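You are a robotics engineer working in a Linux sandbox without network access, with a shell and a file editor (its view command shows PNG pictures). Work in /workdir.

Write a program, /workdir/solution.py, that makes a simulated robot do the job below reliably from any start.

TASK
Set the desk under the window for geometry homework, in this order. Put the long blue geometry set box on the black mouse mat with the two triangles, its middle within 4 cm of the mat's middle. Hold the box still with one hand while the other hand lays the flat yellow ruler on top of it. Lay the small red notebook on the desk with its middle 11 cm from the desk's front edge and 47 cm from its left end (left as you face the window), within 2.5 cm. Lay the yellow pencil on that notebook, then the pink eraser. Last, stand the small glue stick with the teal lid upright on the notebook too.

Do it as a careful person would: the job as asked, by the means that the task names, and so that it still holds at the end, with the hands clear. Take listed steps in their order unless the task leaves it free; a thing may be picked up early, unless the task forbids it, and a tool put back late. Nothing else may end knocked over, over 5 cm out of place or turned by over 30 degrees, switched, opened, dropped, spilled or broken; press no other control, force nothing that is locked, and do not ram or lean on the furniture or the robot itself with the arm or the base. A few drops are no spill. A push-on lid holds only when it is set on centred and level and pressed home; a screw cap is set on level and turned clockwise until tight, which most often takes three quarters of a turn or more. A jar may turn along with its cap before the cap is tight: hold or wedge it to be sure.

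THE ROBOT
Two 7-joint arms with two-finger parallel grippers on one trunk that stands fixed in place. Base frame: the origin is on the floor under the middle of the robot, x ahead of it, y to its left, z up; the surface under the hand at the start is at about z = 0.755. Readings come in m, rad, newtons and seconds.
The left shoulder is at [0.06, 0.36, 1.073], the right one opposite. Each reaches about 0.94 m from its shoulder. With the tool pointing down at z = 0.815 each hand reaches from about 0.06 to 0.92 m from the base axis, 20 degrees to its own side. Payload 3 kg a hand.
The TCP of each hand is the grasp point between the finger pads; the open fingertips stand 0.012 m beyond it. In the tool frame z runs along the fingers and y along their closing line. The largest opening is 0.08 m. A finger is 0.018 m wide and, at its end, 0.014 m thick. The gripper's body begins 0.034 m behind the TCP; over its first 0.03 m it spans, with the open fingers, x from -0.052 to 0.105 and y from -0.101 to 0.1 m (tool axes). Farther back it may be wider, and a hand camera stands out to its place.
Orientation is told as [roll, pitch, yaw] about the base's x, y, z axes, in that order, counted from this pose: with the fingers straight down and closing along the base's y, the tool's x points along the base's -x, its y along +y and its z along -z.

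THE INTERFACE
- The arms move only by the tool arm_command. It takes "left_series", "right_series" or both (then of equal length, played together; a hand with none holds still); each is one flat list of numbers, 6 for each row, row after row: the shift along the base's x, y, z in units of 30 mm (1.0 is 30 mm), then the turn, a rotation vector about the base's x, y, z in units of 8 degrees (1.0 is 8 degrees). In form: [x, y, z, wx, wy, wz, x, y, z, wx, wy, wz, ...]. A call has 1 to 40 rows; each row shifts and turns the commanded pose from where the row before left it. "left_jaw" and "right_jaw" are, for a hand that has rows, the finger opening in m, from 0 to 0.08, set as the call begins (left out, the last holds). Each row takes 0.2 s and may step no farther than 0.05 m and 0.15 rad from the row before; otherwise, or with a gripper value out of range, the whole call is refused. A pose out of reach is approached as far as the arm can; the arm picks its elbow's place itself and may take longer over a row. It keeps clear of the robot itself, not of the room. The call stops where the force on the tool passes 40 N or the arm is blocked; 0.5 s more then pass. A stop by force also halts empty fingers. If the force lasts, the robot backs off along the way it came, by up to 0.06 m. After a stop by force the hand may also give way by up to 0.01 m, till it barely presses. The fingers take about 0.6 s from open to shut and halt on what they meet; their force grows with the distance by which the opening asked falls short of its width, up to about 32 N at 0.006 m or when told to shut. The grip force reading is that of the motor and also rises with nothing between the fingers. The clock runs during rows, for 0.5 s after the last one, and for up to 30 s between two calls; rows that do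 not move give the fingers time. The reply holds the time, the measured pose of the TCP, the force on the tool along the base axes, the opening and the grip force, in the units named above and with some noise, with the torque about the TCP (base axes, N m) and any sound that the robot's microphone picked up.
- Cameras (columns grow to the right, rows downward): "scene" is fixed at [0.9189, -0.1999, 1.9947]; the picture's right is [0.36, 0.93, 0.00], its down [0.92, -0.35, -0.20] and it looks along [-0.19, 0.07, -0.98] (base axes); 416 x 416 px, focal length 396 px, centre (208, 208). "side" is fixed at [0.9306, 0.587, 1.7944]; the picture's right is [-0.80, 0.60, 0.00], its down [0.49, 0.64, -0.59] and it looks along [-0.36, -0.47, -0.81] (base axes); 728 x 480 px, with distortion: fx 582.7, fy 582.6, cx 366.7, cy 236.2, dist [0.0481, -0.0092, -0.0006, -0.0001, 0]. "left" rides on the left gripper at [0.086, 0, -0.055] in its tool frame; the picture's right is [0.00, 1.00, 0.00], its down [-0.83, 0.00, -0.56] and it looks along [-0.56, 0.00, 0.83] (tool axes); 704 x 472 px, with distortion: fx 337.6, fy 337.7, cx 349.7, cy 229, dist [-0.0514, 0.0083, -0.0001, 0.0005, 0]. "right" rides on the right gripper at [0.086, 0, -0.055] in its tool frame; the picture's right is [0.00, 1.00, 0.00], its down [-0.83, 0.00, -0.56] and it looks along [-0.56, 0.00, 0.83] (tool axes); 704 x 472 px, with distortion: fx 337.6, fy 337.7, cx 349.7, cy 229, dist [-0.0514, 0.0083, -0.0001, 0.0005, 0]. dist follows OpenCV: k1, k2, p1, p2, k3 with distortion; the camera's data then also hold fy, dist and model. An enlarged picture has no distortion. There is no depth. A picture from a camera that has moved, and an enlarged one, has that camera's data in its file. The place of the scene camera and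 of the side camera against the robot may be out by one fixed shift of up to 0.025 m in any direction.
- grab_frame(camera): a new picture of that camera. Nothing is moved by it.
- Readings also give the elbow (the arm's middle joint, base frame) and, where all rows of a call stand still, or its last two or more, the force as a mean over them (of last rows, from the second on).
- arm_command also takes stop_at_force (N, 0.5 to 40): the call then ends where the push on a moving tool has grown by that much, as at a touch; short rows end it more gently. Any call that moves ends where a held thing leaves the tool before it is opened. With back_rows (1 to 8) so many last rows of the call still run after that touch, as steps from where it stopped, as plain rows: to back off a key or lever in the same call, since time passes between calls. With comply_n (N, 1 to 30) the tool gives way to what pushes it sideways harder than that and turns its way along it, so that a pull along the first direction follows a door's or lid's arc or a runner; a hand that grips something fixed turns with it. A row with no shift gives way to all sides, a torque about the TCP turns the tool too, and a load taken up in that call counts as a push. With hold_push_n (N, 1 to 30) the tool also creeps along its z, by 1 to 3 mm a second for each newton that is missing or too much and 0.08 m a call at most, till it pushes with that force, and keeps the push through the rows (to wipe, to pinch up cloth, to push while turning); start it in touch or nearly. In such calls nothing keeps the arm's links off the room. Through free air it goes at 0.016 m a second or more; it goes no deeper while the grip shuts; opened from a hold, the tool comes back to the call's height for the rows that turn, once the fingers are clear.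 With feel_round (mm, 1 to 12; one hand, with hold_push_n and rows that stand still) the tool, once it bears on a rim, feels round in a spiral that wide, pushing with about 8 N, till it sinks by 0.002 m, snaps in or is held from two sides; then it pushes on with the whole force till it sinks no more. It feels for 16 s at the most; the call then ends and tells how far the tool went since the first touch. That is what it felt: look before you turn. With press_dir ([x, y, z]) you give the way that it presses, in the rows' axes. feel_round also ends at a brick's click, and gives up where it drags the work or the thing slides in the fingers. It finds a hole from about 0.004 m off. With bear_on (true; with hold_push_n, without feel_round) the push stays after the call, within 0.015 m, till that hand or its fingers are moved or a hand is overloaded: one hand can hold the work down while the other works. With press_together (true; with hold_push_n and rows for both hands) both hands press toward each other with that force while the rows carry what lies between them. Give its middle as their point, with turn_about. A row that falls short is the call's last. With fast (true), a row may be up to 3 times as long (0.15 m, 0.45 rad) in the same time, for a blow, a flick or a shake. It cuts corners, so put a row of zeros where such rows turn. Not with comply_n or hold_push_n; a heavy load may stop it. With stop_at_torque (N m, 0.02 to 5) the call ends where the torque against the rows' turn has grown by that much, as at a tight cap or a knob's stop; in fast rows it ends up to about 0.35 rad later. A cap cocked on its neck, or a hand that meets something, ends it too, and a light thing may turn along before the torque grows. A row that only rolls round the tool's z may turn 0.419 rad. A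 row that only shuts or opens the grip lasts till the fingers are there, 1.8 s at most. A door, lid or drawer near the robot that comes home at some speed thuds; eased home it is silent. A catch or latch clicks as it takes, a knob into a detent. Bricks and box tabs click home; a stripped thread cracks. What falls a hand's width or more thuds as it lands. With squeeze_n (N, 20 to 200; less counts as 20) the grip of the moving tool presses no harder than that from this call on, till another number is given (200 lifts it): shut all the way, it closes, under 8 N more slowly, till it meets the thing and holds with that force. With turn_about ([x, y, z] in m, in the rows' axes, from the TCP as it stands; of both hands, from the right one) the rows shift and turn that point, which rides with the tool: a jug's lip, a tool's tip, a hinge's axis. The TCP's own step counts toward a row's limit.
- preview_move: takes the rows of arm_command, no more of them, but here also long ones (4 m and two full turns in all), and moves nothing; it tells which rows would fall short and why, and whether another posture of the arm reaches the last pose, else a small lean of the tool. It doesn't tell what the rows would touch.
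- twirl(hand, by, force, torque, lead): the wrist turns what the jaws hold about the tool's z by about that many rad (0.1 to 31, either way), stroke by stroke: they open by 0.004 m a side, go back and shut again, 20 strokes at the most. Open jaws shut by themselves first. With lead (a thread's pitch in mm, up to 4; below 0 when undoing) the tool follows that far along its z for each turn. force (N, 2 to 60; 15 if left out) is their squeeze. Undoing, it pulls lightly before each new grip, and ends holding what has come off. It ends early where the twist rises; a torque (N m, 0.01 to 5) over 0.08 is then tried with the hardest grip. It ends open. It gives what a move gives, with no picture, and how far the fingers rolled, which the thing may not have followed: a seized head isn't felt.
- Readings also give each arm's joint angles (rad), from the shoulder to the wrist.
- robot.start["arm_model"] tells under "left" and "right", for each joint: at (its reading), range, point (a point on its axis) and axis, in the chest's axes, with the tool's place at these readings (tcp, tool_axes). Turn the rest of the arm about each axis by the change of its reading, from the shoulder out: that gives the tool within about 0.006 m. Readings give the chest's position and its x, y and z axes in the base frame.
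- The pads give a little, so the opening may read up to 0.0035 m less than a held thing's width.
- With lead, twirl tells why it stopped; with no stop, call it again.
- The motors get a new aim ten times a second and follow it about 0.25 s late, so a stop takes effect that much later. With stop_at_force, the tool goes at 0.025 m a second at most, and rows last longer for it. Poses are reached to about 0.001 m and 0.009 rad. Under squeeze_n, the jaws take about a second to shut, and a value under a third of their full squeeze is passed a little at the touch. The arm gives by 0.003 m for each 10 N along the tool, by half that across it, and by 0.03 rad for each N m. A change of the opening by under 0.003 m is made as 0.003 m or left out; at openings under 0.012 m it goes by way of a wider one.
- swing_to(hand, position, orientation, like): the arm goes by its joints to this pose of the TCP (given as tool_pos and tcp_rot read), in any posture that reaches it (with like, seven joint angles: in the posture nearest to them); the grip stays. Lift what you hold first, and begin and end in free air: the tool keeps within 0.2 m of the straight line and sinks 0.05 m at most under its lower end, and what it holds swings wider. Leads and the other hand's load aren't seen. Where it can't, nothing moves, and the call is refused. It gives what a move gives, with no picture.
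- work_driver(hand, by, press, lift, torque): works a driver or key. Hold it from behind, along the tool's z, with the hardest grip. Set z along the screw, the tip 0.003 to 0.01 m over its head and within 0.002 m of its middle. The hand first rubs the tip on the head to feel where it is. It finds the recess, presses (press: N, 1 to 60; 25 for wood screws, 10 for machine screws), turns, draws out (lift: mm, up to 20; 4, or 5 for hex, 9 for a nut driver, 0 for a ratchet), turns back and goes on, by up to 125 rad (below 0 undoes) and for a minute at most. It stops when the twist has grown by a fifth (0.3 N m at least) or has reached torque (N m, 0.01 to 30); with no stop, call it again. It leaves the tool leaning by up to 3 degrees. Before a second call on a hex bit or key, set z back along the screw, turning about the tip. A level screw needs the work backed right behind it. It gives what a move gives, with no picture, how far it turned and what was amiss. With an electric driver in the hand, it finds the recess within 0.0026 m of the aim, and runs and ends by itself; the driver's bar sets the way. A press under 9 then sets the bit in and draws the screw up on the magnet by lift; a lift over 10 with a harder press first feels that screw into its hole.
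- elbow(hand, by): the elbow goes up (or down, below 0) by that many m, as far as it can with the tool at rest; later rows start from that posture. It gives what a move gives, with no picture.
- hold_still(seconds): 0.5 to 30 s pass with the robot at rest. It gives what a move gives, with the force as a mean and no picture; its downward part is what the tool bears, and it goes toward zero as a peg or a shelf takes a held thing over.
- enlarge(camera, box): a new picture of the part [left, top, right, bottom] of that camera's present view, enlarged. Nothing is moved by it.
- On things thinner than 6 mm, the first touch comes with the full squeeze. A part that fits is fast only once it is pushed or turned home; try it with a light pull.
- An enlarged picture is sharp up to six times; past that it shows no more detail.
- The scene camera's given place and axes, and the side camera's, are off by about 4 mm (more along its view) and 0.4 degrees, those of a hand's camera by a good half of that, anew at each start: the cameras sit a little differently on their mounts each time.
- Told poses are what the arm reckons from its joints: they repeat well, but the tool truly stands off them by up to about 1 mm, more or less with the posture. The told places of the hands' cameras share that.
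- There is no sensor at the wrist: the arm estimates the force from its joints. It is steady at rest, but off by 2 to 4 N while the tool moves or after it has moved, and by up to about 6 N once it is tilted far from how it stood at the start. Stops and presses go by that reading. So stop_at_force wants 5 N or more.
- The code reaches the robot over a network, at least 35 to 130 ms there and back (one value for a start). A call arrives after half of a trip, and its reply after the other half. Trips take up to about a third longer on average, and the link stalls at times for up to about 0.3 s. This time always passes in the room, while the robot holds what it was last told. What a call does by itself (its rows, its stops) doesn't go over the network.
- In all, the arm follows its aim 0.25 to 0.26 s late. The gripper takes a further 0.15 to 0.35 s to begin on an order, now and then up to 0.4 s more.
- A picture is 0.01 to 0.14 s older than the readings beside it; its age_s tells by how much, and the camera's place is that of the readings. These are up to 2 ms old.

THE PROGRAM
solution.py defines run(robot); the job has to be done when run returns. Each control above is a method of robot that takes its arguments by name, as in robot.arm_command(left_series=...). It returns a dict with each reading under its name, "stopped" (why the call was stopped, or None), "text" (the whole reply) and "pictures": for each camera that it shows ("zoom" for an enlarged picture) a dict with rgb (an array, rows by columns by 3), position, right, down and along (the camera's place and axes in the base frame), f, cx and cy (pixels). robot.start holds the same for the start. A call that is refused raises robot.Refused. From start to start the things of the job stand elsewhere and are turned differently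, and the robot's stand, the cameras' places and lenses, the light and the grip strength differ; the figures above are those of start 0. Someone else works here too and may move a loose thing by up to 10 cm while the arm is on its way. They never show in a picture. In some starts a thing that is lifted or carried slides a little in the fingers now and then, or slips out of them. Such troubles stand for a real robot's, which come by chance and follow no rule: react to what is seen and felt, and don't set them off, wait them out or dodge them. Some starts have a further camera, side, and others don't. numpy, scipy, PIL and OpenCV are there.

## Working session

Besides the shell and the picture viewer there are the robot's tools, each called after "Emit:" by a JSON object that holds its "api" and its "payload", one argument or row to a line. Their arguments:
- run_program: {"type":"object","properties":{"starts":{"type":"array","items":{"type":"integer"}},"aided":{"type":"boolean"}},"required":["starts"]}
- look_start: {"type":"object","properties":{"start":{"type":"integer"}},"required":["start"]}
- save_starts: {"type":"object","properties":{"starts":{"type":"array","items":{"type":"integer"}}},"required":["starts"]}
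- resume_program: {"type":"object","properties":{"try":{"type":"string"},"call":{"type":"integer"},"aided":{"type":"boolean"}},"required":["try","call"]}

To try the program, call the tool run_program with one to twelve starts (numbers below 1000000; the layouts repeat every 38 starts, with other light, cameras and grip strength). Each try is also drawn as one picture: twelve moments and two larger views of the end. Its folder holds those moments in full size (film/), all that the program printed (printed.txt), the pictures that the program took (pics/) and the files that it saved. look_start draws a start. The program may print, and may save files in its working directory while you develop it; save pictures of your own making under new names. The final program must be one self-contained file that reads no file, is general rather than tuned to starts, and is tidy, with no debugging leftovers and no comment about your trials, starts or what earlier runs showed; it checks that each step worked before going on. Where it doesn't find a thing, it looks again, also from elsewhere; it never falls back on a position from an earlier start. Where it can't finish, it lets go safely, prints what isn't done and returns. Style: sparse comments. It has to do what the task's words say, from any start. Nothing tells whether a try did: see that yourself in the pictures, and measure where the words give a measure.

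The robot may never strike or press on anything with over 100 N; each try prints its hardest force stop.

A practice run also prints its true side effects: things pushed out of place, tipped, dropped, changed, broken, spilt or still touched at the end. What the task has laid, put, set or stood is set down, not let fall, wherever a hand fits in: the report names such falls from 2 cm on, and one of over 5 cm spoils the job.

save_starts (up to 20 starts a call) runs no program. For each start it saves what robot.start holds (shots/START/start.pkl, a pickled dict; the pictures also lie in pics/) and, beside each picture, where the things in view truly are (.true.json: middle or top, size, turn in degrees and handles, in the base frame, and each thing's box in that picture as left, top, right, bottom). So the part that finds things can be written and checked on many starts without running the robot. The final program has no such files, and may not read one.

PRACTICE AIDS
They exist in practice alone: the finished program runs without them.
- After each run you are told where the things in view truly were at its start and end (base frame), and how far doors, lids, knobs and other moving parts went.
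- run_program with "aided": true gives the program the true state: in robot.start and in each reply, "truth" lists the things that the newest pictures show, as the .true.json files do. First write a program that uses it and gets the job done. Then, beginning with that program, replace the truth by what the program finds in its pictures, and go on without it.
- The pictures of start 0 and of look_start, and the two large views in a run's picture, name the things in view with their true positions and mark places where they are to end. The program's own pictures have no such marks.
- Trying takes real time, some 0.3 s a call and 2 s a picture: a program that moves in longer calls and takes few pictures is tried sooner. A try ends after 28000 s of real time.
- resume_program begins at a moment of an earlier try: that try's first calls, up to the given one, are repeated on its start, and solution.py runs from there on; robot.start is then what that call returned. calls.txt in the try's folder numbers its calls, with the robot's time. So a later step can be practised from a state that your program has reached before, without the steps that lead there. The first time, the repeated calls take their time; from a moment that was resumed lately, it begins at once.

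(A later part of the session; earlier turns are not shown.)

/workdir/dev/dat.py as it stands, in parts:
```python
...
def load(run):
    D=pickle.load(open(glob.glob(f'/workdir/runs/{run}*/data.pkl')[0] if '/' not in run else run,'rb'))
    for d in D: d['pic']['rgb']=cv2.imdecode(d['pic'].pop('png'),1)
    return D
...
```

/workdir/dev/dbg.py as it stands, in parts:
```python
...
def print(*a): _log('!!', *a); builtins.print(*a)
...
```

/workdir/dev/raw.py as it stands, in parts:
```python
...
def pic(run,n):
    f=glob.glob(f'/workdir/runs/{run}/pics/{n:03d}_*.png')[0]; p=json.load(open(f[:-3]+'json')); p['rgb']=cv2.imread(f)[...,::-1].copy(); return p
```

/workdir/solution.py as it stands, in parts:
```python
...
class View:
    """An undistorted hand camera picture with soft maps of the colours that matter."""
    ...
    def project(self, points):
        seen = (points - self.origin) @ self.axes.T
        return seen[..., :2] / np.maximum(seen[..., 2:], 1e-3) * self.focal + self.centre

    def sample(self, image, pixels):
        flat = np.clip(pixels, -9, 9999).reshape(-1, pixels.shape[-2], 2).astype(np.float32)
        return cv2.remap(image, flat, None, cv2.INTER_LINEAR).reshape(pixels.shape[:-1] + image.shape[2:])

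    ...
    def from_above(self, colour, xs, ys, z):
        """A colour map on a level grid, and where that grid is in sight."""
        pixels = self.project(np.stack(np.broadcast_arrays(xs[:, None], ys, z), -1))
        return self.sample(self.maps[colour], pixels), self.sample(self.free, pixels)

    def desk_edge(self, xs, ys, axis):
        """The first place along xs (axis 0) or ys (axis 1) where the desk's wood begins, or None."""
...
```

Emit:
{"api": "run_program", "payload": {
  "starts": [1035,1036,1037,1038,1039,1040,1041,1042,1043,1044,1045,1046]
}}

```text
start 1035: the program ran to its end; ended at 327 s after 139 calls; force stops 0; side effects: none; picture: runs/031_start1035/film.png
truly, at the start (base frame, m): geometry set box middle [0.693, -0.349, 0.797], turned -161.0 degrees; mouse mat middle [0.77, -0.12, 0.756], turned -90.0 degrees; ruler middle [0.538, -0.125, 0.756], turned -121.0 degrees; notebook middle [0.61, 0.318, 0.81], turned 1.0 degrees; window desk top [0.79, -0.1, 0.755], turned -90.0 degrees; pencil middle [0.62, -0.17, 0.758], turned -90.0 degrees; big pink eraser middle [0.692, -0.52, 0.764], turned 51.0 degrees; glue stick middle [0.71, 0.08, 0.78], turned -90.0 degrees; pen middle [0.55, -0.56, 0.759], turned -90.0 degrees; workbook middle [0.649, 0.313, 0.798], turned -83.0 degrees; glue stick lid middle [0.71, 0.08, 0.812], turned -90.0 degrees; earphone case middle [0.72, 0.315, 0.828], turned -85.0 degrees; workbook middle [0.647, 0.317, 0.789], turned -84.0 degrees; workbook middle [0.652, 0.313, 0.781], turned -90.0 degrees; workbook middle [0.65, 0.317, 0.774], turned -86.0 degrees; workbook middle [0.653, 0.315, 0.767], turned -86.0 degrees
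truly, at the end (base frame, m): geometry set box middle [0.776, -0.126, 0.8], turned -91.0 degrees; mouse mat middle [0.77, -0.12, 0.756], turned -90.0 degrees; ruler middle [0.776, -0.153, 0.844], turned -90.0 degrees; notebook middle [0.593, 0.022, 0.762], turned 0.0 degrees; window desk top [0.79, -0.1, 0.755], turned -90.0 degrees; pencil middle [0.56, 0.012, 0.772], turned -89.0 degrees; big pink eraser middle [0.617, -0.014, 0.777], turned 91.0 degrees; glue stick middle [0.6, 0.053, 0.794], turned -106.0 degrees; pen middle [0.55, -0.56, 0.759], turned -90.0 degrees; workbook middle [0.649, 0.312, 0.798], turned -83.0 degrees; workbook middle [0.647, 0.317, 0.789], turned -84.0 degrees; workbook middle [0.652, 0.312, 0.781], turned -90.0 degrees; workbook middle [0.65, 0.316, 0.774], turned -86.0 degrees; workbook middle [0.653, 0.315, 0.767], turned -86.0 degrees; workbook middle [0.652, 0.314, 0.759], turned -83.0 degrees
truly, parts that move: desk lamp head turns from 0 (shut) to 50 (open) degrees: 0.1 at the start, 0.1 to 0.1 on the way, 0.1 at the end; monitor power key slides from 0 (shut) to 2 (open) mm: -0 at the start, -0 to -0 on the way, -0 at the end; grey laptop lid turns from 0 (shut) to 110 (open) degrees: -0 at the start, -0 to -0 on the way, -0 at the end; desk lamp key slides from 0 (shut) to 2 (open) mm: -0 at the start, -0 to -0 on the way, -0 at the end; hand fan rotor turns from 0 (shut) to 360 (open) degrees: -0 at the start, -0 to -0 on the way, -0 at the end
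Trying again: the box may have moved.
The desk is set.

start 1036: the program ran to its end; ended at 508 s after 181 calls; force stops 0; side effects: none; picture: runs/031_start1036/film.png
truly, at the start (base frame, m): geometry set box middle [0.747, -0.53, 0.797], turned -171.0 degrees; mouse mat middle [0.82, -0.12, 0.756], turned -90.0 degrees; ruler middle [0.601, -0.128, 0.756], turned -90.0 degrees; notebook middle [0.66, 0.318, 0.81], turned 1.0 degrees; window desk top [0.84, -0.1, 0.755], turned -90.0 degrees; pencil middle [0.645, -0.185, 0.758], turned -93.0 degrees; big pink eraser middle [0.588, -0.383, 0.764], turned -103.0 degrees; glue stick middle [0.76, 0.08, 0.78], turned -90.0 degrees; workbook middle [0.699, 0.313, 0.798], turned -83.0 degrees; workbook middle [0.697, 0.317, 0.789], turned -84.0 degrees; workbook middle [0.702, 0.312, 0.781], turned -90.0 degrees; glue stick lid middle [0.76, 0.08, 0.812], turned -90.0 degrees; workbook middle [0.7, 0.316, 0.774], turned -86.0 degrees; earphone case middle [0.77, 0.315, 0.828], turned -85.0 degrees; workbook middle [0.703, 0.315, 0.767], turned -86.0 degrees; workbook middle [0.702, 0.313, 0.759], turned -83.0 degrees
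truly, at the end (base frame, m): geometry set box middle [0.8, -0.117, 0.8], turned -74.0 degrees; mouse mat middle [0.82, -0.12, 0.756], turned -90.0 degrees; ruler middle [0.806, -0.144, 0.844], turned -75.0 degrees; notebook middle [0.644, 0.017, 0.762], turned 0.0 degrees; window desk top [0.84, -0.1, 0.755], turned -90.0 degrees; pencil middle [0.613, 0.01, 0.772], turned -90.0 degrees; big pink eraser middle [0.663, 0.038, 0.777], turned -90.0 degrees; glue stick middle [0.631, 0.062, 0.794], turned -105.0 degrees; pen middle [0.6, -0.56, 0.759], turned -90.0 degrees
truly, parts that move: desk lamp head turns from 0 (shut) to 50 (open) degrees: 0.1 at the start, 0.1 to 0.1 on the way, 0.1 at the end; monitor power key slides from 0 (shut) to 2 (open) mm: -0 at the start, -0 to -0 on the way, -0 at the end; grey laptop lid turns from 0 (shut) to 110 (open) degrees: -0 at the start, -0 to -0 on the way, -0 at the end; desk lamp key slides from 0 (shut) to 2 (open) mm: -0 at the start, -0 to -0 on the way, -0 at the end; hand fan rotor turns from 0 (shut) to 360 (open) degrees: -0 at the start, -0 to -0 on the way, -0 at the end
Trying again: the ruler slipped out.
Trying again: the eraser slipped out.
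Trying again: the glue slipped out.
The desk is set.

start 1037: the program ran to its end; ended at 350 s after 139 calls; force stops 0; side effects: none; picture: runs/031_start1037/film.png
truly, at the start (base frame, m): geometry set box middle [0.6, -0.31, 0.797], turned -90.0 degrees; mouse mat middle [0.72, -0.07, 0.756], turned -90.0 degrees; ruler middle [0.57, -0.078, 0.756], turned 113.0 degrees; notebook middle [0.56, 0.368, 0.81], turned 1.0 degrees; window desk top [0.74, -0.05, 0.755], turned -90.0 degrees; pencil middle [0.519, -0.317, 0.758], turned -98.0 degrees; big pink eraser middle [0.573, -0.53, 0.764], turned 62.0 degrees; glue stick middle [0.66, 0.13, 0.78], turned -90.0 degrees; glue stick lid middle [0.66, 0.13, 0.812], turned -90.0 degrees; workbook middle [0.599, 0.363, 0.798], turned -83.0 degrees; workbook middle [0.597, 0.367, 0.789], turned -84.0 degrees; workbook middle [0.602, 0.362, 0.781], turned -90.0 degrees; earphone case middle [0.67, 0.365, 0.828], turned -85.0 degrees; workbook middle [0.6, 0.366, 0.774], turned -86.0 degrees; workbook middle [0.603, 0.365, 0.767], turned -86.0 degrees; workbook middle [0.602, 0.363, 0.759], turned -83.0 degrees
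truly, at the end (base frame, m): geometry set box middle [0.72, -0.071, 0.8], turned -90.0 degrees; mouse mat middle [0.72, -0.07, 0.756], turned -90.0 degrees; ruler middle [0.721, -0.096, 0.844], turned 90.0 degrees; notebook middle [0.545, 0.074, 0.762], turned 0.0 degrees; window desk top [0.74, -0.05, 0.755], turned -90.0 degrees; pencil middle [0.512, 0.067, 0.772], turned -91.0 degrees; big pink eraser middle [0.563, 0.044, 0.777], turned 89.0 degrees; glue stick middle [0.557, 0.108, 0.794], turned -95.0 degrees; pen middle [0.5, -0.51, 0.759], turned -90.0 degrees; workbook middle [0.599, 0.362, 0.798], turned -83.0 degrees; workbook middle [0.597, 0.367, 0.789], turned -84.0 degrees; workbook middle [0.602, 0.362, 0.781], turned -90.0 degrees; workbook middle [0.6, 0.366, 0.774], turned -86.0 degrees; workbook middle [0.603, 0.365, 0.767], turned -86.0 degrees; workbook middle [0.602, 0.363, 0.759], turned -83.0 degrees; earphone case middle [0.67, 0.365, 0.828], turned -85.0 degrees
truly, parts that move: desk lamp head turns from 0 (shut) to 50 (open) degrees: 0.1 at the start, 0.1 to 0.1 on the way, 0.1 at the end; monitor power key slides from 0 (shut) to 2 (open) mm: -0 at the start, -0 to -0 on the way, -0 at the end; grey laptop lid turns from 0 (shut) to 110 (open) degrees: -0 at the start, -0 to -0 on the way, -0 at the end; desk lamp key slides from 0 (shut) to 2 (open) mm: -0 at the start, -0 to -0 on the way, -0 at the end; hand fan rotor turns from 0 (shut) to 360 (open) degrees: -0 at the start, -0 to -0 on the way, -0 at the end
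Trying again: the ruler may have moved.
The desk is set.

start 1038: the program ran to its end; ended at 347 s after 139 calls; force stops 0; side effects: none; picture: runs/031_start1038/film.png
truly, at the start (base frame, m): geometry set box middle [0.669, -0.312, 0.797], turned -161.0 degrees; mouse mat middle [0.77, -0.02, 0.756], turned -90.0 degrees; ruler middle [0.565, 0.008, 0.756], turned -8.0 degrees; notebook middle [0.61, 0.418, 0.81], turned 1.0 degrees; window desk top [0.79, 0.0, 0.755], turned -90.0 degrees; pencil middle [0.585, -0.141, 0.758], turned 90.0 degrees; big pink eraser middle [0.705, -0.47, 0.764], turned -46.0 degrees; glue stick middle [0.71, 0.18, 0.78], turned -90.0 degrees; pen middle [0.55, -0.46, 0.759], turned -90.0 degrees; monitor power key middle [0.977, -0.27, 0.889], slid to -0.0 (shut 0.0, open 0.002); workbook middle [0.649, 0.413, 0.798], turned -83.0 degrees; glue stick lid middle [0.71, 0.18, 0.812], turned -90.0 degrees; workbook middle [0.647, 0.417, 0.789], turned -84.0 degrees; workbook middle [0.652, 0.412, 0.781], turned -90.0 degrees; earphone case middle [0.72, 0.415, 0.828], turned -85.0 degrees; workbook middle [0.65, 0.416, 0.774], turned -86.0 degrees
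truly, at the end (base frame, m): geometry set box middle [0.771, -0.013, 0.8], turned -89.0 degrees; mouse mat middle [0.77, -0.02, 0.756], turned -90.0 degrees; ruler middle [0.769, -0.039, 0.844], turned 90.0 degrees; notebook middle [0.595, 0.119, 0.762], turned -1.0 degrees; window desk top [0.79, 0.0, 0.755], turned -90.0 degrees; pencil middle [0.566, 0.13, 0.772], turned 90.0 degrees; big pink eraser middle [0.616, 0.091, 0.777], turned -90.0 degrees; glue stick middle [0.608, 0.157, 0.794], turned -106.0 degrees; pen middle [0.55, -0.46, 0.759], turned -90.0 degrees; workbook middle [0.649, 0.412, 0.798], turned -83.0 degrees; workbook middle [0.647, 0.417, 0.789], turned -84.0 degrees; workbook middle [0.652, 0.412, 0.781], turned -90.0 degrees; workbook middle [0.65, 0.416, 0.774], turned -86.0 degrees; workbook middle [0.653, 0.415, 0.767], turned -86.0 degrees; workbook middle [0.652, 0.413, 0.759], turned -83.0 degrees; earphone case middle [0.72, 0.415, 0.828], turned -85.0 degrees
truly, parts that move: monitor power key slides from 0 (shut) to 2 (open) mm: -0 at the start, -0 to -0 on the way, -0 at the end; desk lamp head turns from 0 (shut) to 50 (open) degrees: 0.1 at the start, 0.1 to 0.1 on the way, 0.1 at the end; grey laptop lid turns from 0 (shut) to 110 (open) degrees: -0 at the start, -0 to -0 on the way, -0 at the end; desk lamp key slides from 0 (shut) to 2 (open) mm: -0 at the start, -0 to -0 on the way, -0 at the end
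The desk is set.

start 1039: the program ran to its end; ended at 326 s after 130 calls; force stops 0; side effects: none; picture: runs/031_start1039/film.png
truly, at the start (base frame, m): geometry set box middle [0.741, -0.391, 0.797], turned -151.0 degrees; mouse mat middle [0.77, -0.12, 0.756], turned -90.0 degrees; ruler middle [0.536, -0.059, 0.756], turned -105.0 degrees; notebook middle [0.61, 0.318, 0.81], turned 1.0 degrees; window desk top [0.79, -0.1, 0.755], turned -90.0 degrees; pencil middle [0.551, -0.216, 0.758], turned -5.0 degrees; big pink eraser middle [0.521, -0.285, 0.764], turned -1.0 degrees; glue stick middle [0.71, 0.08, 0.78], turned -90.0 degrees; glue stick lid middle [0.71, 0.08, 0.812], turned -90.0 degrees; earphone case middle [0.72, 0.315, 0.828], turned -85.0 degrees; workbook middle [0.649, 0.313, 0.798], turned -83.0 degrees; workbook middle [0.647, 0.317, 0.789], turned -84.0 degrees; workbook middle [0.652, 0.312, 0.781], turned -90.0 degrees; workbook middle [0.65, 0.316, 0.774], turned -86.0 degrees; workbook middle [0.653, 0.315, 0.767], turned -86.0 degrees; workbook middle [0.652, 0.313, 0.759], turned -83.0 degrees
truly, at the end (base frame, m): geometry set box middle [0.774, -0.119, 0.8], turned -90.0 degrees; mouse mat middle [0.77, -0.12, 0.756], turned -90.0 degrees; ruler middle [0.775, -0.146, 0.844], turned -91.0 degrees; notebook middle [0.592, 0.02, 0.762], turned 0.0 degrees; window desk top [0.79, -0.1, 0.755], turned -90.0 degrees; pencil middle [0.565, 0.027, 0.772], turned 91.0 degrees; big pink eraser middle [0.622, -0.012, 0.777], turned 91.0 degrees; glue stick middle [0.606, 0.057, 0.794], turned -98.0 degrees; pen middle [0.55, -0.56, 0.759], turned -90.0 degrees; workbook middle [0.649, 0.312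, 0.798], turned -83.0 degrees; workbook middle [0.647, 0.317, 0.789], turned -84.0 degrees; workbook middle [0.652, 0.312, 0.781], turned -90.0 degrees; workbook middle [0.651, 0.316, 0.774], turned -86.0 degrees; workbook middle [0.653, 0.315, 0.767], turned -86.0 degrees; workbook middle [0.652, 0.313, 0.759], turned -83.0 degrees
truly, parts that move: desk lamp head turns from 0 (shut) to 50 (open) degrees: 0.1 at the start, 0.1 to 0.1 on the way, 0.1 at the end; monitor power key slides from 0 (shut) to 2 (open) mm: -0 at the start, -0 to -0 on the way, -0 at the end; grey laptop lid turns from 0 (shut) to 110 (open) degrees: -0 at the start, -0 to -0 on the way, -0 at the end; desk lamp key slides from 0 (shut) to 2 (open) mm: -0 at the start, -0 to -0 on the way, -0 at the end; hand fan rotor turns from 0 (shut) to 360 (open) degrees: -0 at the start, -0 to -0 on the way, -0 at the end
The desk is set.

start 1040: the program ran to its end; ended at 350 s after 136 calls; force stops 0; side effects: none; picture: runs/031_start1040/film.png
truly, at the start (base frame, m): geometry set box middle [0.758, -0.32, 0.797], turned -125.0 degrees; mouse mat middle [0.77, -0.02, 0.756], turned -90.0 degrees; ruler middle [0.521, 0.045, 0.756], turned -87.0 degrees; notebook middle [0.61, 0.418, 0.81], turned 1.0 degrees; window desk top [0.79, 0.0, 0.755], turned -90.0 degrees; pencil middle [0.569, -0.079, 0.758], turned -4.0 degrees; big pink eraser middle [0.532, -0.294, 0.764], turned 122.0 degrees; glue stick middle [0.71, 0.18, 0.78], turned -90.0 degrees; glue stick lid middle [0.71, 0.18, 0.812], turned -90.0 degrees; workbook middle [0.649, 0.413, 0.798], turned -83.0 degrees; workbook middle [0.647, 0.417, 0.789], turned -84.0 degrees; workbook middle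 [0.652, 0.412, 0.781], turned -90.0 degrees; workbook middle [0.65, 0.416, 0.774], turned -86.0 degrees; workbook middle [0.653, 0.415, 0.767], turned -86.0 degrees; earphone case middle [0.72, 0.415, 0.828], turned -85.0 degrees; workbook middle [0.652, 0.413, 0.759], turned -83.0 degrees
truly, at the end (base frame, m): geometry set box middle [0.772, -0.019, 0.8], turned -90.0 degrees; mouse mat middle [0.77, -0.02, 0.756], turned -90.0 degrees; ruler middle [0.773, -0.045, 0.844], turned -90.0 degrees; notebook middle [0.591, 0.119, 0.762], turned 0.0 degrees; window desk top [0.79, 0.0, 0.755], turned -90.0 degrees; pencil middle [0.566, 0.129, 0.772], turned 90.0 degrees; big pink eraser middle [0.616, 0.09, 0.777], turned 90.0 degrees; glue stick middle [0.607, 0.157, 0.794], turned -103.0 degrees; pen middle [0.55, -0.46, 0.759], turned -90.0 degrees; workbook middle [0.649, 0.412, 0.798], turned -83.0 degrees; workbook middle [0.647, 0.417, 0.789], turned -84.0 degrees; workbook middle [0.652, 0.412, 0.781], turned -90.0 degrees; workbook middle [0.651, 0.416, 0.774], turned -86.0 degrees; workbook middle [0.653, 0.415, 0.767], turned -86.0 degrees; workbook middle [0.652, 0.413, 0.759], turned -83.0 degrees; earphone case middle [0.72, 0.414, 0.828], turned -85.0 degrees
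truly, parts that move: desk lamp head turns from 0 (shut) to 50 (open) degrees: 0.1 at the start, 0.1 to 0.1 on the way, 0.1 at the end; monitor power key slides from 0 (shut) to 2 (open) mm: -0 at the start, -0 to -0 on the way, -0 at the end; grey laptop lid turns from 0 (shut) to 110 (open) degrees: -0 at the start, -0 to -0 on the way, -0 at the end; desk lamp key slides from 0 (shut) to 2 (open) mm: -0 at the start, -0 to -0 on the way, -0 at the end
The desk is set.

start 1041: the program ran to its end; ended at 326 s after 130 calls; force stops 0; side effects: none; picture: runs/031_start1041/film.png
truly, at the start (base frame, m): geometry set box middle [0.569, -0.468, 0.797], turned -91.0 degrees; mouse mat middle [0.72, -0.07, 0.756], turned -90.0 degrees; ruler middle [0.499, -0.209, 0.756], turned 93.0 degrees; notebook middle [0.56, 0.368, 0.81], turned 1.0 degrees; window desk top [0.74, -0.05, 0.755], turned -90.0 degrees; pencil middle [0.57, -0.12, 0.758], turned -90.0 degrees; big pink eraser middle [0.64, -0.533, 0.764], turned -118.0 degrees; glue stick middle [0.66, 0.13, 0.78], turned -90.0 degrees; glue stick lid middle [0.66, 0.13, 0.812], turned -90.0 degrees; earphone case middle [0.67, 0.365, 0.828], turned -85.0 degrees; workbook middle [0.599, 0.363, 0.798], turned -83.0 degrees; workbook middle [0.597, 0.367, 0.789], turned -84.0 degrees; workbook middle [0.602, 0.362, 0.781], turned -90.0 degrees; workbook middle [0.6, 0.366, 0.774], turned -86.0 degrees; workbook middle [0.603, 0.365, 0.767], turned -86.0 degrees; workbook middle [0.602, 0.363, 0.759], turned -83.0 degrees
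truly, at the end (base frame, m): geometry set box middle [0.722, -0.067, 0.8], turned -90.0 degrees; mouse mat middle [0.72, -0.07, 0.756], turned -90.0 degrees; ruler middle [0.723, -0.092, 0.844], turned 90.0 degrees; notebook middle [0.544, 0.072, 0.762], turned 0.0 degrees; window desk top [0.74, -0.05, 0.755], turned -90.0 degrees; pencil middle [0.513, 0.068, 0.772], turned -89.0 degrees; big pink eraser middle [0.569, 0.044, 0.777], turned -89.0 degrees; glue stick middle [0.555, 0.111, 0.794], turned -100.0 degrees; pen middle [0.5, -0.51, 0.759], turned -90.0 degrees; workbook middle [0.599, 0.362, 0.798], turned -83.0 degrees; workbook middle [0.597, 0.367, 0.789], turned -84.0 degrees; workbook middle [0.602, 0.362, 0.781], turned -90.0 degrees; workbook middle [0.6, 0.366, 0.774], turned -86.0 degrees; workbook middle [0.603, 0.365, 0.767], turned -86.0 degrees; workbook middle [0.602, 0.363, 0.759], turned -83.0 degrees; earphone case middle [0.67, 0.364, 0.828], turned -85.0 degrees
truly, parts that move: desk lamp head turns from 0 (shut) to 50 (open) degrees: 0.1 at the start, 0.1 to 0.1 on the way, 0.1 at the end; grey laptop lid turns from 0 (shut) to 110 (open) degrees: -0 at the start, -0 to -0 on the way, -0 at the end; desk lamp key slides from 0 (shut) to 2 (open) mm: -0 at the start, -0 to -0 on the way, -0 at the end; hand fan rotor turns from 0 (shut) to 360 (open) degrees: -0 at the start, -0 to -0 on the way, -0 at the end
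The desk is set.

start 1042: the program ran to its end; ended at 366 s after 147 calls; force stops 0; side effects: none; picture: runs/031_start1042/film.png
truly, at the start (base frame, m): geometry set box middle [0.756, -0.563, 0.797], turned -110.0 degrees; mouse mat middle [0.79, -0.128, 0.756], turned 98.0 degrees; ruler middle [0.54, 0.014, 0.756], turned -135.0 degrees; notebook middle [0.61, 0.318, 0.81], turned 1.0 degrees; window desk top [0.79, -0.1, 0.755], turned -90.0 degrees; pencil middle [0.722, -0.354, 0.758], turned -19.0 degrees; big pink eraser middle [0.603, -0.51, 0.764], turned 93.0 degrees; glue stick middle [0.71, 0.08, 0.78], turned -90.0 degrees; glue stick lid middle [0.71, 0.08, 0.812], turned -90.0 degrees; workbook middle [0.649, 0.313, 0.798], turned -83.0 degrees; earphone case middle [0.72, 0.315, 0.828], turned -85.0 degrees; workbook middle [0.647, 0.317, 0.789], turned -84.0 degrees; workbook middle [0.652, 0.312, 0.781], turned -90.0 degrees; workbook middle [0.65, 0.316, 0.774], turned -86.0 degrees; workbook middle [0.653, 0.315, 0.767], turned -86.0 degrees; workbook middle [0.652, 0.313, 0.759], turned -83.0 degrees
truly, at the end (base frame, m): geometry set box middle [0.796, -0.131, 0.8], turned -74.0 degrees; mouse mat middle [0.79, -0.128, 0.756], turned 98.0 degrees; ruler middle [0.804, -0.155, 0.844], turned -75.0 degrees; notebook middle [0.592, 0.02, 0.762], turned 0.0 degrees; window desk top [0.79, -0.1, 0.755], turned -90.0 degrees; pencil middle [0.563, 0.013, 0.772], turned -90.0 degrees; big pink eraser middle [0.615, -0.008, 0.777], turned 90.0 degrees; glue stick middle [0.605, 0.059, 0.794], turned -104.0 degrees; pen middle [0.55, -0.56, 0.759], turned -90.0 degrees; workbook middle [0.649, 0.312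, 0.798], turned -83.0 degrees; workbook middle [0.647, 0.317, 0.789], turned -84.0 degrees; workbook middle [0.652, 0.312, 0.781], turned -90.0 degrees; workbook middle [0.65, 0.316, 0.774], turned -86.0 degrees; workbook middle [0.653, 0.315, 0.767], turned -86.0 degrees; workbook middle [0.652, 0.313, 0.759], turned -83.0 degrees
truly, parts that move: desk lamp head turns from 0 (shut) to 50 (open) degrees: 0.1 at the start, 0.1 to 0.1 on the way, 0.1 at the end; monitor power key slides from 0 (shut) to 2 (open) mm: -0 at the start, -0 to -0 on the way, -0 at the end; grey laptop lid turns from 0 (shut) to 110 (open) degrees: -0 at the start, -0 to -0 on the way, -0 at the end; desk lamp key slides from 0 (shut) to 2 (open) mm: -0 at the start, -0 to -0 on the way, -0 at the end; hand fan rotor turns from 0 (shut) to 360 (open) degrees: -0 at the start, -0 to -0 on the way, -0 at the end
Trying again: the ruler slipped out.
The desk is set.

start 1043: the program ran to its end; ended at 463 s after 184 calls; force stops 0; side effects: none; picture: runs/031_start1043/film.png
truly, at the start (base frame, m): geometry set box middle [0.763, -0.36, 0.797], turned 129.0 degrees; mouse mat middle [0.77, -0.12, 0.756], turned -90.0 degrees; ruler middle [0.566, -0.022, 0.756], turned -79.0 degrees; notebook middle [0.61, 0.318, 0.81], turned 1.0 degrees; window desk top [0.79, -0.1, 0.755], turned -90.0 degrees; pencil middle [0.523, -0.272, 0.758], turned 109.0 degrees; big pink eraser middle [0.779, -0.55, 0.764], turned 144.0 degrees; glue stick middle [0.71, 0.08, 0.78], turned -90.0 degrees; workbook middle [0.649, 0.313, 0.798], turned -83.0 degrees; workbook middle [0.647, 0.317, 0.789], turned -84.0 degrees; workbook middle [0.652, 0.313, 0.781], turned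 -90.0 degrees; workbook middle [0.65, 0.317, 0.774], turned -86.0 degrees; workbook middle [0.653, 0.315, 0.767], turned -86.0 degrees; earphone case middle [0.72, 0.315, 0.828], turned -85.0 degrees; workbook middle [0.652, 0.314, 0.759], turned -83.0 degrees; glue stick lid middle [0.71, 0.08, 0.812], turned -90.0 degrees
truly, at the end (base frame, m): geometry set box middle [0.772, -0.12, 0.8], turned 90.0 degrees; mouse mat middle [0.77, -0.12, 0.756], turned -90.0 degrees; ruler middle [0.772, -0.146, 0.844], turned -91.0 degrees; notebook middle [0.596, 0.013, 0.762], turned 0.0 degrees; window desk top [0.79, -0.1, 0.755], turned -90.0 degrees; pencil middle [0.567, 0.02, 0.772], turned 90.0 degrees; big pink eraser middle [0.615, -0.015, 0.777], turned 90.0 degrees; glue stick middle [0.608, 0.045, 0.794], turned -103.0 degrees; pen middle [0.55, -0.56, 0.759], turned -90.0 degrees; workbook middle [0.649, 0.312, 0.798], turned -83.0 degrees; workbook middle [0.647, 0.317, 0.789], turned -84.0 degrees; workbook middle [0.652, 0.312, 0.781], turned -90.0 degrees; workbook middle [0.65, 0.316, 0.774], turned -86.0 degrees; workbook middle [0.653, 0.315, 0.767], turned -86.0 degrees; workbook middle [0.652, 0.314, 0.759], turned -83.0 degrees
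truly, parts that move: desk lamp head turns from 0 (shut) to 50 (open) degrees: 0.1 at the start, 0.1 to 0.1 on the way, 0.1 at the end; monitor power key slides from 0 (shut) to 2 (open) mm: -0 at the start, -0 to -0 on the way, -0 at the end; grey laptop lid turns from 0 (shut) to 110 (open) degrees: -0 at the start, -0 to -0 on the way, -0 at the end; desk lamp key slides from 0 (shut) to 2 (open) mm: -0 at the start, -0 to -0 on the way, -0 at the end
Trying again: the notebook slipped out.
Trying again: the notebook slipped out.
Trying again: the eraser slipped out.
The desk is set.

start 1044: the program ran to its end; ended at 326 s after 131 calls; force stops 0; side effects: none; picture: runs/031_start1044/film.png
truly, at the start (base frame, m): geometry set box middle [0.517, -0.35, 0.797], turned 16.0 degrees; mouse mat middle [0.72, -0.12, 0.756], turned -90.0 degrees; ruler middle [0.511, -0.126, 0.756], turned 100.0 degrees; notebook middle [0.56, 0.318, 0.81], turned 1.0 degrees; window desk top [0.74, -0.1, 0.755], turned -90.0 degrees; pencil middle [0.721, -0.348, 0.758], turned 147.0 degrees; big pink eraser middle [0.613, -0.594, 0.764], turned -119.0 degrees; glue stick middle [0.66, 0.08, 0.78], turned -90.0 degrees; glue stick lid middle [0.66, 0.08, 0.812], turned -90.0 degrees; workbook middle [0.599, 0.313, 0.798], turned -83.0 degrees; workbook middle [0.597, 0.317, 0.789], turned -84.0 degrees; workbook middle [0.602, 0.313, 0.781], turned -90.0 degrees; earphone case middle [0.67, 0.315, 0.828], turned -85.0 degrees; workbook middle [0.6, 0.317, 0.774], turned -86.0 degrees; workbook middle [0.603, 0.315, 0.767], turned -86.0 degrees; workbook middle [0.602, 0.314, 0.759], turned -83.0 degrees
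truly, at the end (base frame, m): geometry set box middle [0.724, -0.116, 0.8], turned 90.0 degrees; mouse mat middle [0.72, -0.12, 0.756], turned -90.0 degrees; ruler middle [0.724, -0.144, 0.844], turned 90.0 degrees; notebook middle [0.543, 0.024, 0.762], turned 0.0 degrees; window desk top [0.74, -0.1, 0.755], turned -90.0 degrees; pencil middle [0.516, 0.031, 0.772], turned 91.0 degrees; big pink eraser middle [0.566, -0.002, 0.777], turned -89.0 degrees; glue stick middle [0.557, 0.061, 0.794], turned -103.0 degrees; pen middle [0.5, -0.56, 0.759], turned -90.0 degrees; workbook middle [0.599, 0.312, 0.798], turned -83.0 degrees; workbook middle [0.597, 0.317, 0.789], turned -84.0 degrees; workbook middle [0.602, 0.312, 0.781], turned -90.0 degrees; workbook middle [0.6, 0.316, 0.774], turned -86.0 degrees; workbook middle [0.603, 0.315, 0.767], turned -86.0 degrees; workbook middle [0.602, 0.314, 0.759], turned -83.0 degrees; earphone case middle [0.67, 0.315, 0.828], turned -85.0 degrees
truly, parts that move: desk lamp head turns from 0 (shut) to 50 (open) degrees: 0.1 at the start, 0.1 to 0.1 on the way, 0.1 at the end; monitor power key slides from 0 (shut) to 2 (open) mm: -0 at the start, -0 to -0 on the way, -0 at the end; grey laptop lid turns from 0 (shut) to 110 (open) degrees: -0 at the start, -0 to -0 on the way, -0 at the end; desk lamp key slides from 0 (shut) to 2 (open) mm: -0 at the start, -0 to -0 on the way, -0 at the end; hand fan rotor turns from 0 (shut) to 360 (open) degrees: -0 at the start, -0 to -0 on the way, -0 at the end
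The desk is set.

start 1045: the program ran to its end; ended at 340 s after 140 calls; force stops 0; side effects: none; picture: runs/031_start1045/film.png
truly, at the start (base frame, m): geometry set box middle [0.592, -0.291, 0.797], turned 90.0 degrees; mouse mat middle [0.77, -0.07, 0.756], turned -90.0 degrees; ruler middle [0.527, 0.07, 0.756], turned 71.0 degrees; notebook middle [0.61, 0.368, 0.81], turned 1.0 degrees; window desk top [0.79, -0.05, 0.755], turned -90.0 degrees; pencil middle [0.724, -0.313, 0.758], turned 84.0 degrees; big pink eraser middle [0.821, -0.324, 0.764], turned -177.0 degrees; glue stick middle [0.71, 0.13, 0.78], turned -90.0 degrees; glue stick lid middle [0.71, 0.13, 0.812], turned -90.0 degrees; workbook middle [0.649, 0.363, 0.798], turned -83.0 degrees; earphone case middle [0.72, 0.365, 0.828], turned -85.0 degrees; workbook middle [0.647, 0.367, 0.789], turned -84.0 degrees; workbook middle [0.652, 0.362, 0.781], turned -90.0 degrees; workbook middle [0.65, 0.366, 0.774], turned -86.0 degrees; workbook middle [0.653, 0.365, 0.767], turned -86.0 degrees; workbook middle [0.652, 0.363, 0.759], turned -83.0 degrees
truly, at the end (base frame, m): geometry set box middle [0.776, -0.069, 0.8], turned 90.0 degrees; mouse mat middle [0.77, -0.07, 0.756], turned -90.0 degrees; ruler middle [0.779, -0.095, 0.844], turned 90.0 degrees; notebook middle [0.592, 0.068, 0.762], turned -1.0 degrees; window desk top [0.79, -0.05, 0.755], turned -90.0 degrees; pencil middle [0.564, 0.075, 0.772], turned 89.0 degrees; big pink eraser middle [0.615, 0.038, 0.777], turned -90.0 degrees; glue stick middle [0.605, 0.103, 0.794], turned -105.0 degrees; pen middle [0.55, -0.51, 0.759], turned -90.0 degrees; workbook middle [0.649, 0.362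, 0.798], turned -83.0 degrees; workbook middle [0.647, 0.367, 0.789], turned -84.0 degrees; workbook middle [0.652, 0.362, 0.781], turned -90.0 degrees; workbook middle [0.65, 0.366, 0.774], turned -86.0 degrees; workbook middle [0.653, 0.365, 0.767], turned -86.0 degrees; workbook middle [0.652, 0.363, 0.759], turned -83.0 degrees; earphone case middle [0.72, 0.365, 0.828], turned -85.0 degrees
truly, parts that move: desk lamp head turns from 0 (shut) to 50 (open) degrees: 0.1 at the start, 0.1 to 0.1 on the way, 0.1 at the end; monitor power key slides from 0 (shut) to 2 (open) mm: -0 at the start, -0 to -0 on the way, -0 at the end; grey laptop lid turns from 0 (shut) to 110 (open) degrees: -0 at the start, -0 to -0 on the way, -0 at the end; desk lamp key slides from 0 (shut) to 2 (open) mm: -0 at the start, -0 to -0 on the way, -0 at the end
The desk is set.

start 1046: the program ran to its end; ended at 28 s after 27 calls; force stops 0; side effects: none; picture: runs/031_start1046/film.png
truly, at the start (base frame, m): geometry set box middle [0.503, -0.391, 0.797], turned 65.0 degrees; mouse mat middle [0.605, -0.08, 0.756], turned 96.0 degrees; ruler middle [0.403, 0.031, 0.756], turned 28.0 degrees; notebook middle [0.41, 0.368, 0.81], turned 1.0 degrees; window desk top [0.59, -0.05, 0.755], turned -90.0 degrees; pencil middle [0.327, -0.309, 0.758], turned -116.0 degrees; big pink eraser middle [0.619, -0.369, 0.764], turned 123.0 degrees; glue stick middle [0.51, 0.13, 0.78], turned -90.0 degrees; earphone case middle [0.52, 0.365, 0.828], turned -85.0 degrees; desk lamp middle [0.725, 0.347, 0.971], turned -90.0 degrees; desk lamp head middle [0.745, 0.112, 1.247], turned to 0.1 degrees (shut 0.0, open 50.0); glue stick lid middle [0.51, 0.13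, 0.812], turned -90.0 degrees; workbook middle [0.449, 0.363, 0.798], turned -83.0 degrees; desk lamp key middle [0.685, 0.33, 0.776], slid to -0.0 (shut 0.0, open 0.002); workbook middle [0.447, 0.367, 0.789], turned -84.0 degrees; workbook middle [0.452, 0.362, 0.781], turned -90.0 degrees
truly, at the end (base frame, m): geometry set box middle [0.503, -0.391, 0.797], turned 65.0 degrees; mouse mat middle [0.605, -0.08, 0.756], turned 96.0 degrees; ruler middle [0.403, 0.031, 0.756], turned 28.0 degrees; notebook middle [0.41, 0.368, 0.81], turned 1.0 degrees; window desk top [0.59, -0.05, 0.755], turned -90.0 degrees; pencil middle [0.327, -0.309, 0.758], turned -116.0 degrees; big pink eraser middle [0.619, -0.369, 0.764], turned 123.0 degrees; glue stick middle [0.51, 0.13, 0.78], turned -90.0 degrees; pen middle [0.35, -0.51, 0.759], turned -90.0 degrees; earphone case middle [0.52, 0.365, 0.828], turned -85.0 degrees; workbook middle [0.449, 0.363, 0.798], turned -83.0 degrees; workbook middle [0.447, 0.367, 0.789], turned -84.0 degrees; workbook middle [0.452, 0.362, 0.781], turned -90.0 degrees; workbook middle [0.45, 0.366, 0.774], turned -86.0 degrees; workbook middle [0.453, 0.365, 0.767], turned -86.0 degrees; workbook middle [0.452, 0.363, 0.759], turned -83.0 degrees
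truly, parts that move: desk lamp head turns from 0 (shut) to 50 (open) degrees: 0.1 at the start, 0.1 to 0.1 on the way, 0.1 at the end; desk lamp key slides from 0 (shut) to 2 (open) mm: -0 at the start, -0 to -0 on the way, -0 at the end
Stopped: the desk's corner wasn't found.
Not done: the box on the mat, the ruler on the box, the notebook at its place, the pencil on the notebook, the eraser on the notebook, the glue stick on the notebook.
```

```bash
cd /workdir && cat dev/raw.py; ls runs/031_start1046/pics | grep png; python - <<'E'
import glob, json
from PIL import Image
fs=[f for f in sorted(glob.glob('runs/031_start1046/pics/*_left.png')) if '000_' not in f]
W,H=440,295
im=Image.new('RGB',(W*3,H*((len(fs)+2)//3)))
for i,f in enumerate(fs):
    im.paste(Image.open(f).resize((W,H)),(i%3*W,i//3*H))
    print(f[-12:], json.load(open(f[:-3]+'json'))['position'])
im.save('dev/m.png')
E
```

```text
import json,cv2,numpy as np,glob
def pic(run,n):
    f=glob.glob(f'/workdir/runs/{run}/pics/{n:03d}_*.png')[0]; p=json.load(open(f[:-3]+'json')); p['rgb']=cv2.imread(f)[...,::-1].copy(); return p
000_left.png
000_right.png
000_scene.png
000_side.png
003_left.png
006_left.png
008_left.png
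010_left.png
013_left.png
015_left.png
017_left.png
020_left.png
022_left.png
024_left.png
027_left.png
029_left.png
031_left.png
003_left.png [0.372, 0.1509, 1.1954]
006_left.png [0.3362, 0.4219, 1.175]
008_left.png [0.336, 0.521, 1.1744]
010_left.png [0.3362, 0.321, 1.1745]
013_left.png [0.2625, 0.2007, 1.1946]
015_left.png [0.3355, 0.4219, 1.1749]
017_left.png [0.3354, 0.5216, 1.1749]
020_left.png [0.3353, 0.3209, 1.1749]
022_left.png [0.5129, 0.1511, 1.1949]
024_left.png [0.3725, 0.3007, 1.1945]
027_left.png [0.337, 0.4209, 1.1751]
029_left.png [0.3367, 0.521, 1.1751]
031_left.png [0.3372, 0.3208, 1.175]
```

View /workdir/dev/m.png

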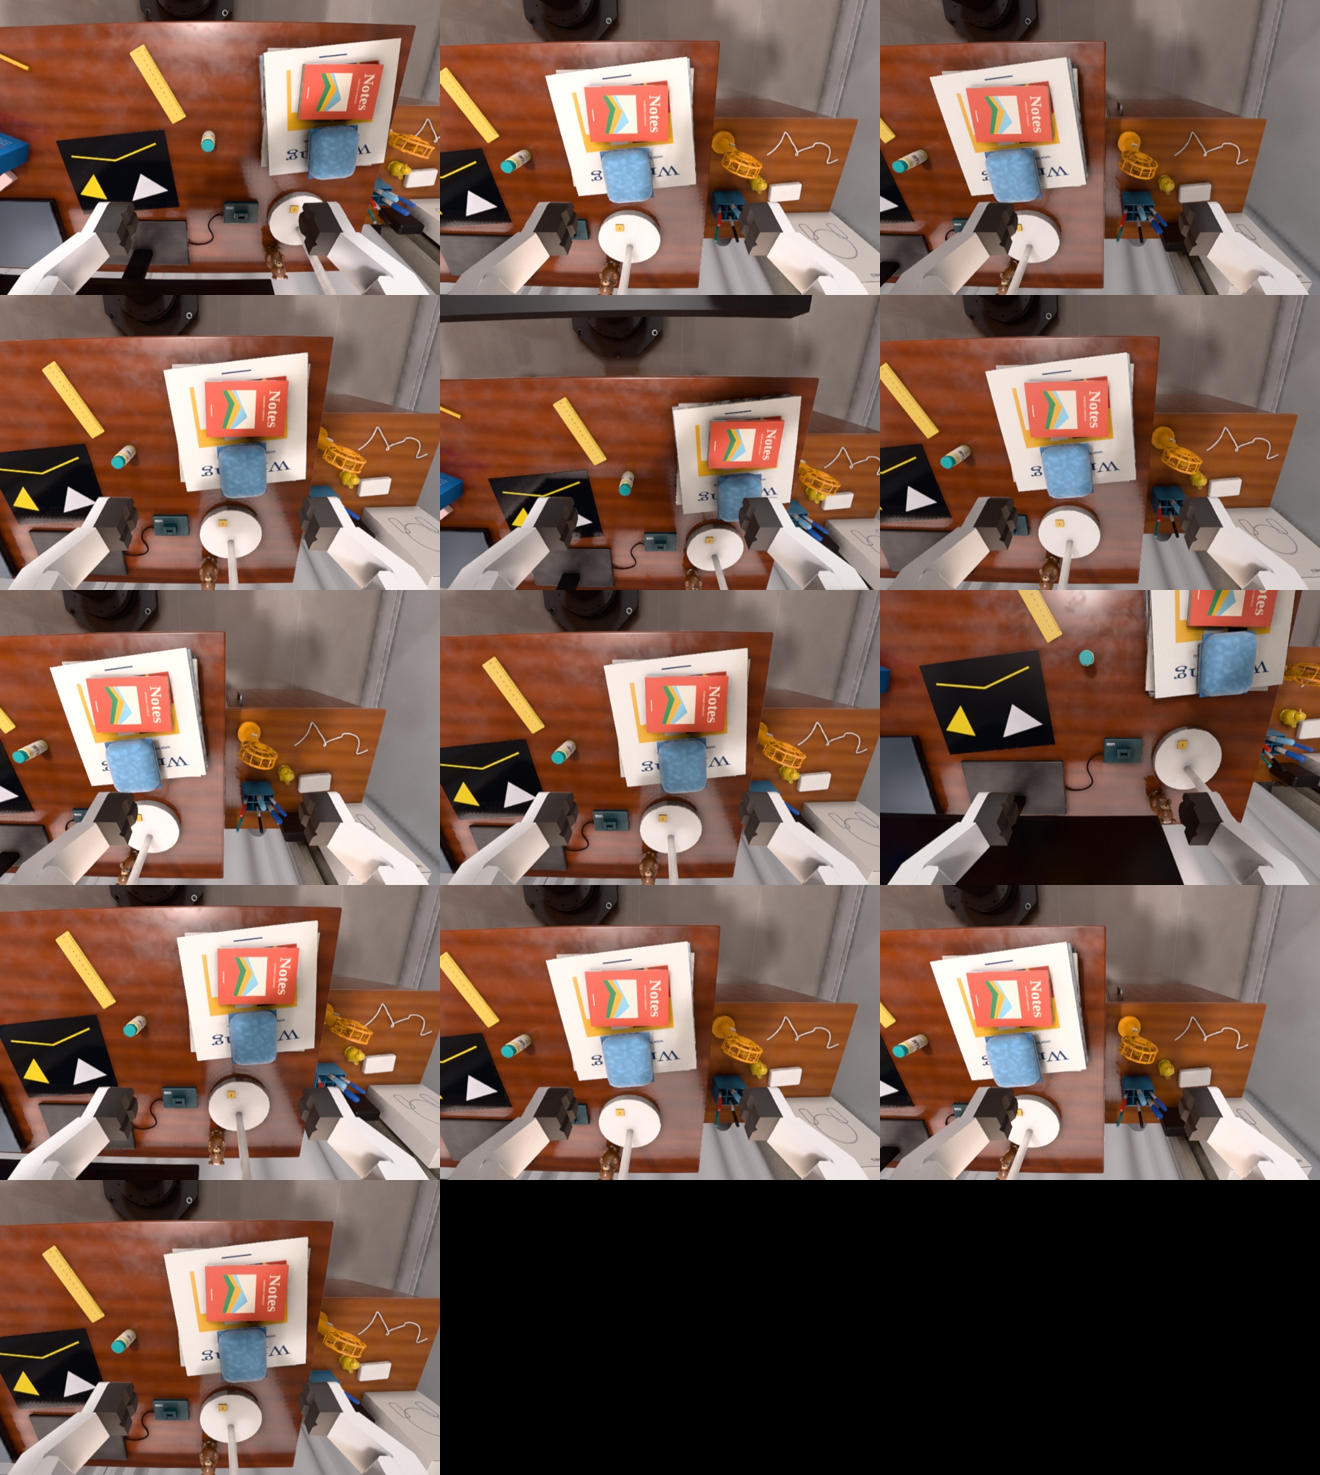

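```bash
cd /workdir/dev && cat > edge3.py <<'E'
import sys; sys.path.insert(0,'/workdir')
from raw import pic
import solution as S, numpy as np, cv2
np.set_printoptions(precision=2, suppress=True, linewidth=220)
run='031_start1046'
v=S.View(pic(run,3),.08); front=v.desk_edge(np.arange(0.15, 0.8, 0.001), np.arange(-0.15, 0.35, 0.002), 0); print('front',front)
for n in (6,8,10):
    v=S.View(pic(run,n),.08)
    xs,ys=front + np.arange(0.012, 0.06, 0.002), np.arange(0.85, 0.2, -0.001)
    left=v.desk_edge(xs,ys,1); print(n,'left',left)
    sh,fr=v.from_above('wood',xs,ys,.755); print(sh.mean(0)[285:345:3])
    hsv=cv2.cvtColor(v.rgb,cv2.COLOR_RGB2HSV)
    for y in (.6,.56,.545,.525,.515,.5,.3):
        print('  y',y,v.sample(hsv,v.project(np.array([[front+.02,y,.755],[front+.05,y,.755]]))).ravel())
    xs,ys=front + np.arange(-0.04, 0.04, 0.001), np.arange(.535 - 0.45, .535, 0.002)
    print(' front_here',v.desk_edge(xs,ys,0)); sh,fr=v.from_above('wood',xs,ys,.755); print(sh.mean(1)[::4])
E
python edge3.py
```

```text
front 0.28400000000000014
6 left 0.5339999999999997
[0.   0.   0.   0.   0.   0.   0.   0.   0.   0.   0.31 1.   1.   1.   1.   1.   1.   1.   1.   1.  ]
  y 0.6 [14.88  0.17  0.47 15.39  0.18  0.45]
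  y 0.56 [17.88  0.18  0.48 17.85  0.19  0.45]
  y 0.545 [16.99  0.19  0.46 15.97  0.19  0.44]
  y 0.525 [15.64  0.71  0.52 16.99  0.74  0.48]
  y 0.515 [16.41  0.69  0.54 15.64  0.69  0.49]
  y 0.5 [16.65  0.69  0.56 14.14  0.58  0.5 ]
  y 0.3 [12.04  0.36  0.7  20.27  0.12  0.81]
 front_here None
[0.15 0.17 0.17 0.16 0.16 0.2  0.26 0.28 0.28 0.26 0.58 0.83 0.76 0.76 0.79 0.83 0.84 0.83 0.74 0.68]
8 left 0.5339999999999997
[0.   0.   0.   0.   0.   0.   0.   0.   0.   0.   0.27 1.   1.   1.   1.   1.   1.   1.   1.   1.  ]
  y 0.6 [18.05  0.21  0.39 16.9   0.22  0.37]
  y 0.56 [14.89  0.2   0.42 18.97  0.21  0.39]
  y 0.545 [16.02  0.21  0.42 15.99  0.2   0.4 ]
  y 0.525 [13.28  0.5   0.54 14.66  0.61  0.48]
  y 0.515 [13.03  0.47  0.54 12.17  0.53  0.48]
  y 0.5 [12.57  0.44  0.56 11.84  0.42  0.49]
  y 0.3 [14.04  0.57  0.55 19.62  0.09  0.91]
 front_here None
[0.13 0.14 0.14 0.13 0.13 0.17 0.22 0.24 0.23 0.22 0.57 0.69 0.66 0.67 0.68 0.71 0.74 0.75 0.73 0.69]
10 left 0.5329999999999997
[0.   0.   0.   0.   0.   0.   0.   0.   0.   0.   0.07 1.   1.   1.   1.   1.   1.   1.   1.   1.  ]
  y 0.6 [18.47  0.16  0.55 18.67  0.15  0.53]
  y 0.56 [14.69  0.19  0.44 17.17  0.18  0.44]
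  y 0.545 [16.81  0.19  0.45 16.03  0.18  0.43]
  y 0.525 [16.62  0.79  0.43 17.32  0.82  0.4 ]
  y 0.515 [17.44  0.81  0.42 16.9   0.81  0.37]
  y 0.5 [18.49  0.84  0.44 16.48  0.8   0.35]
  y 0.3 [11.51  0.36  0.68 15.06  0.21  0.63]
 front_here None
[0.14 0.15 0.14 0.15 0.14 0.19 0.25 0.27 0.28 0.27 0.47 0.83 0.8  0.83 0.85 0.87 0.86 0.85 0.79 0.73]
```

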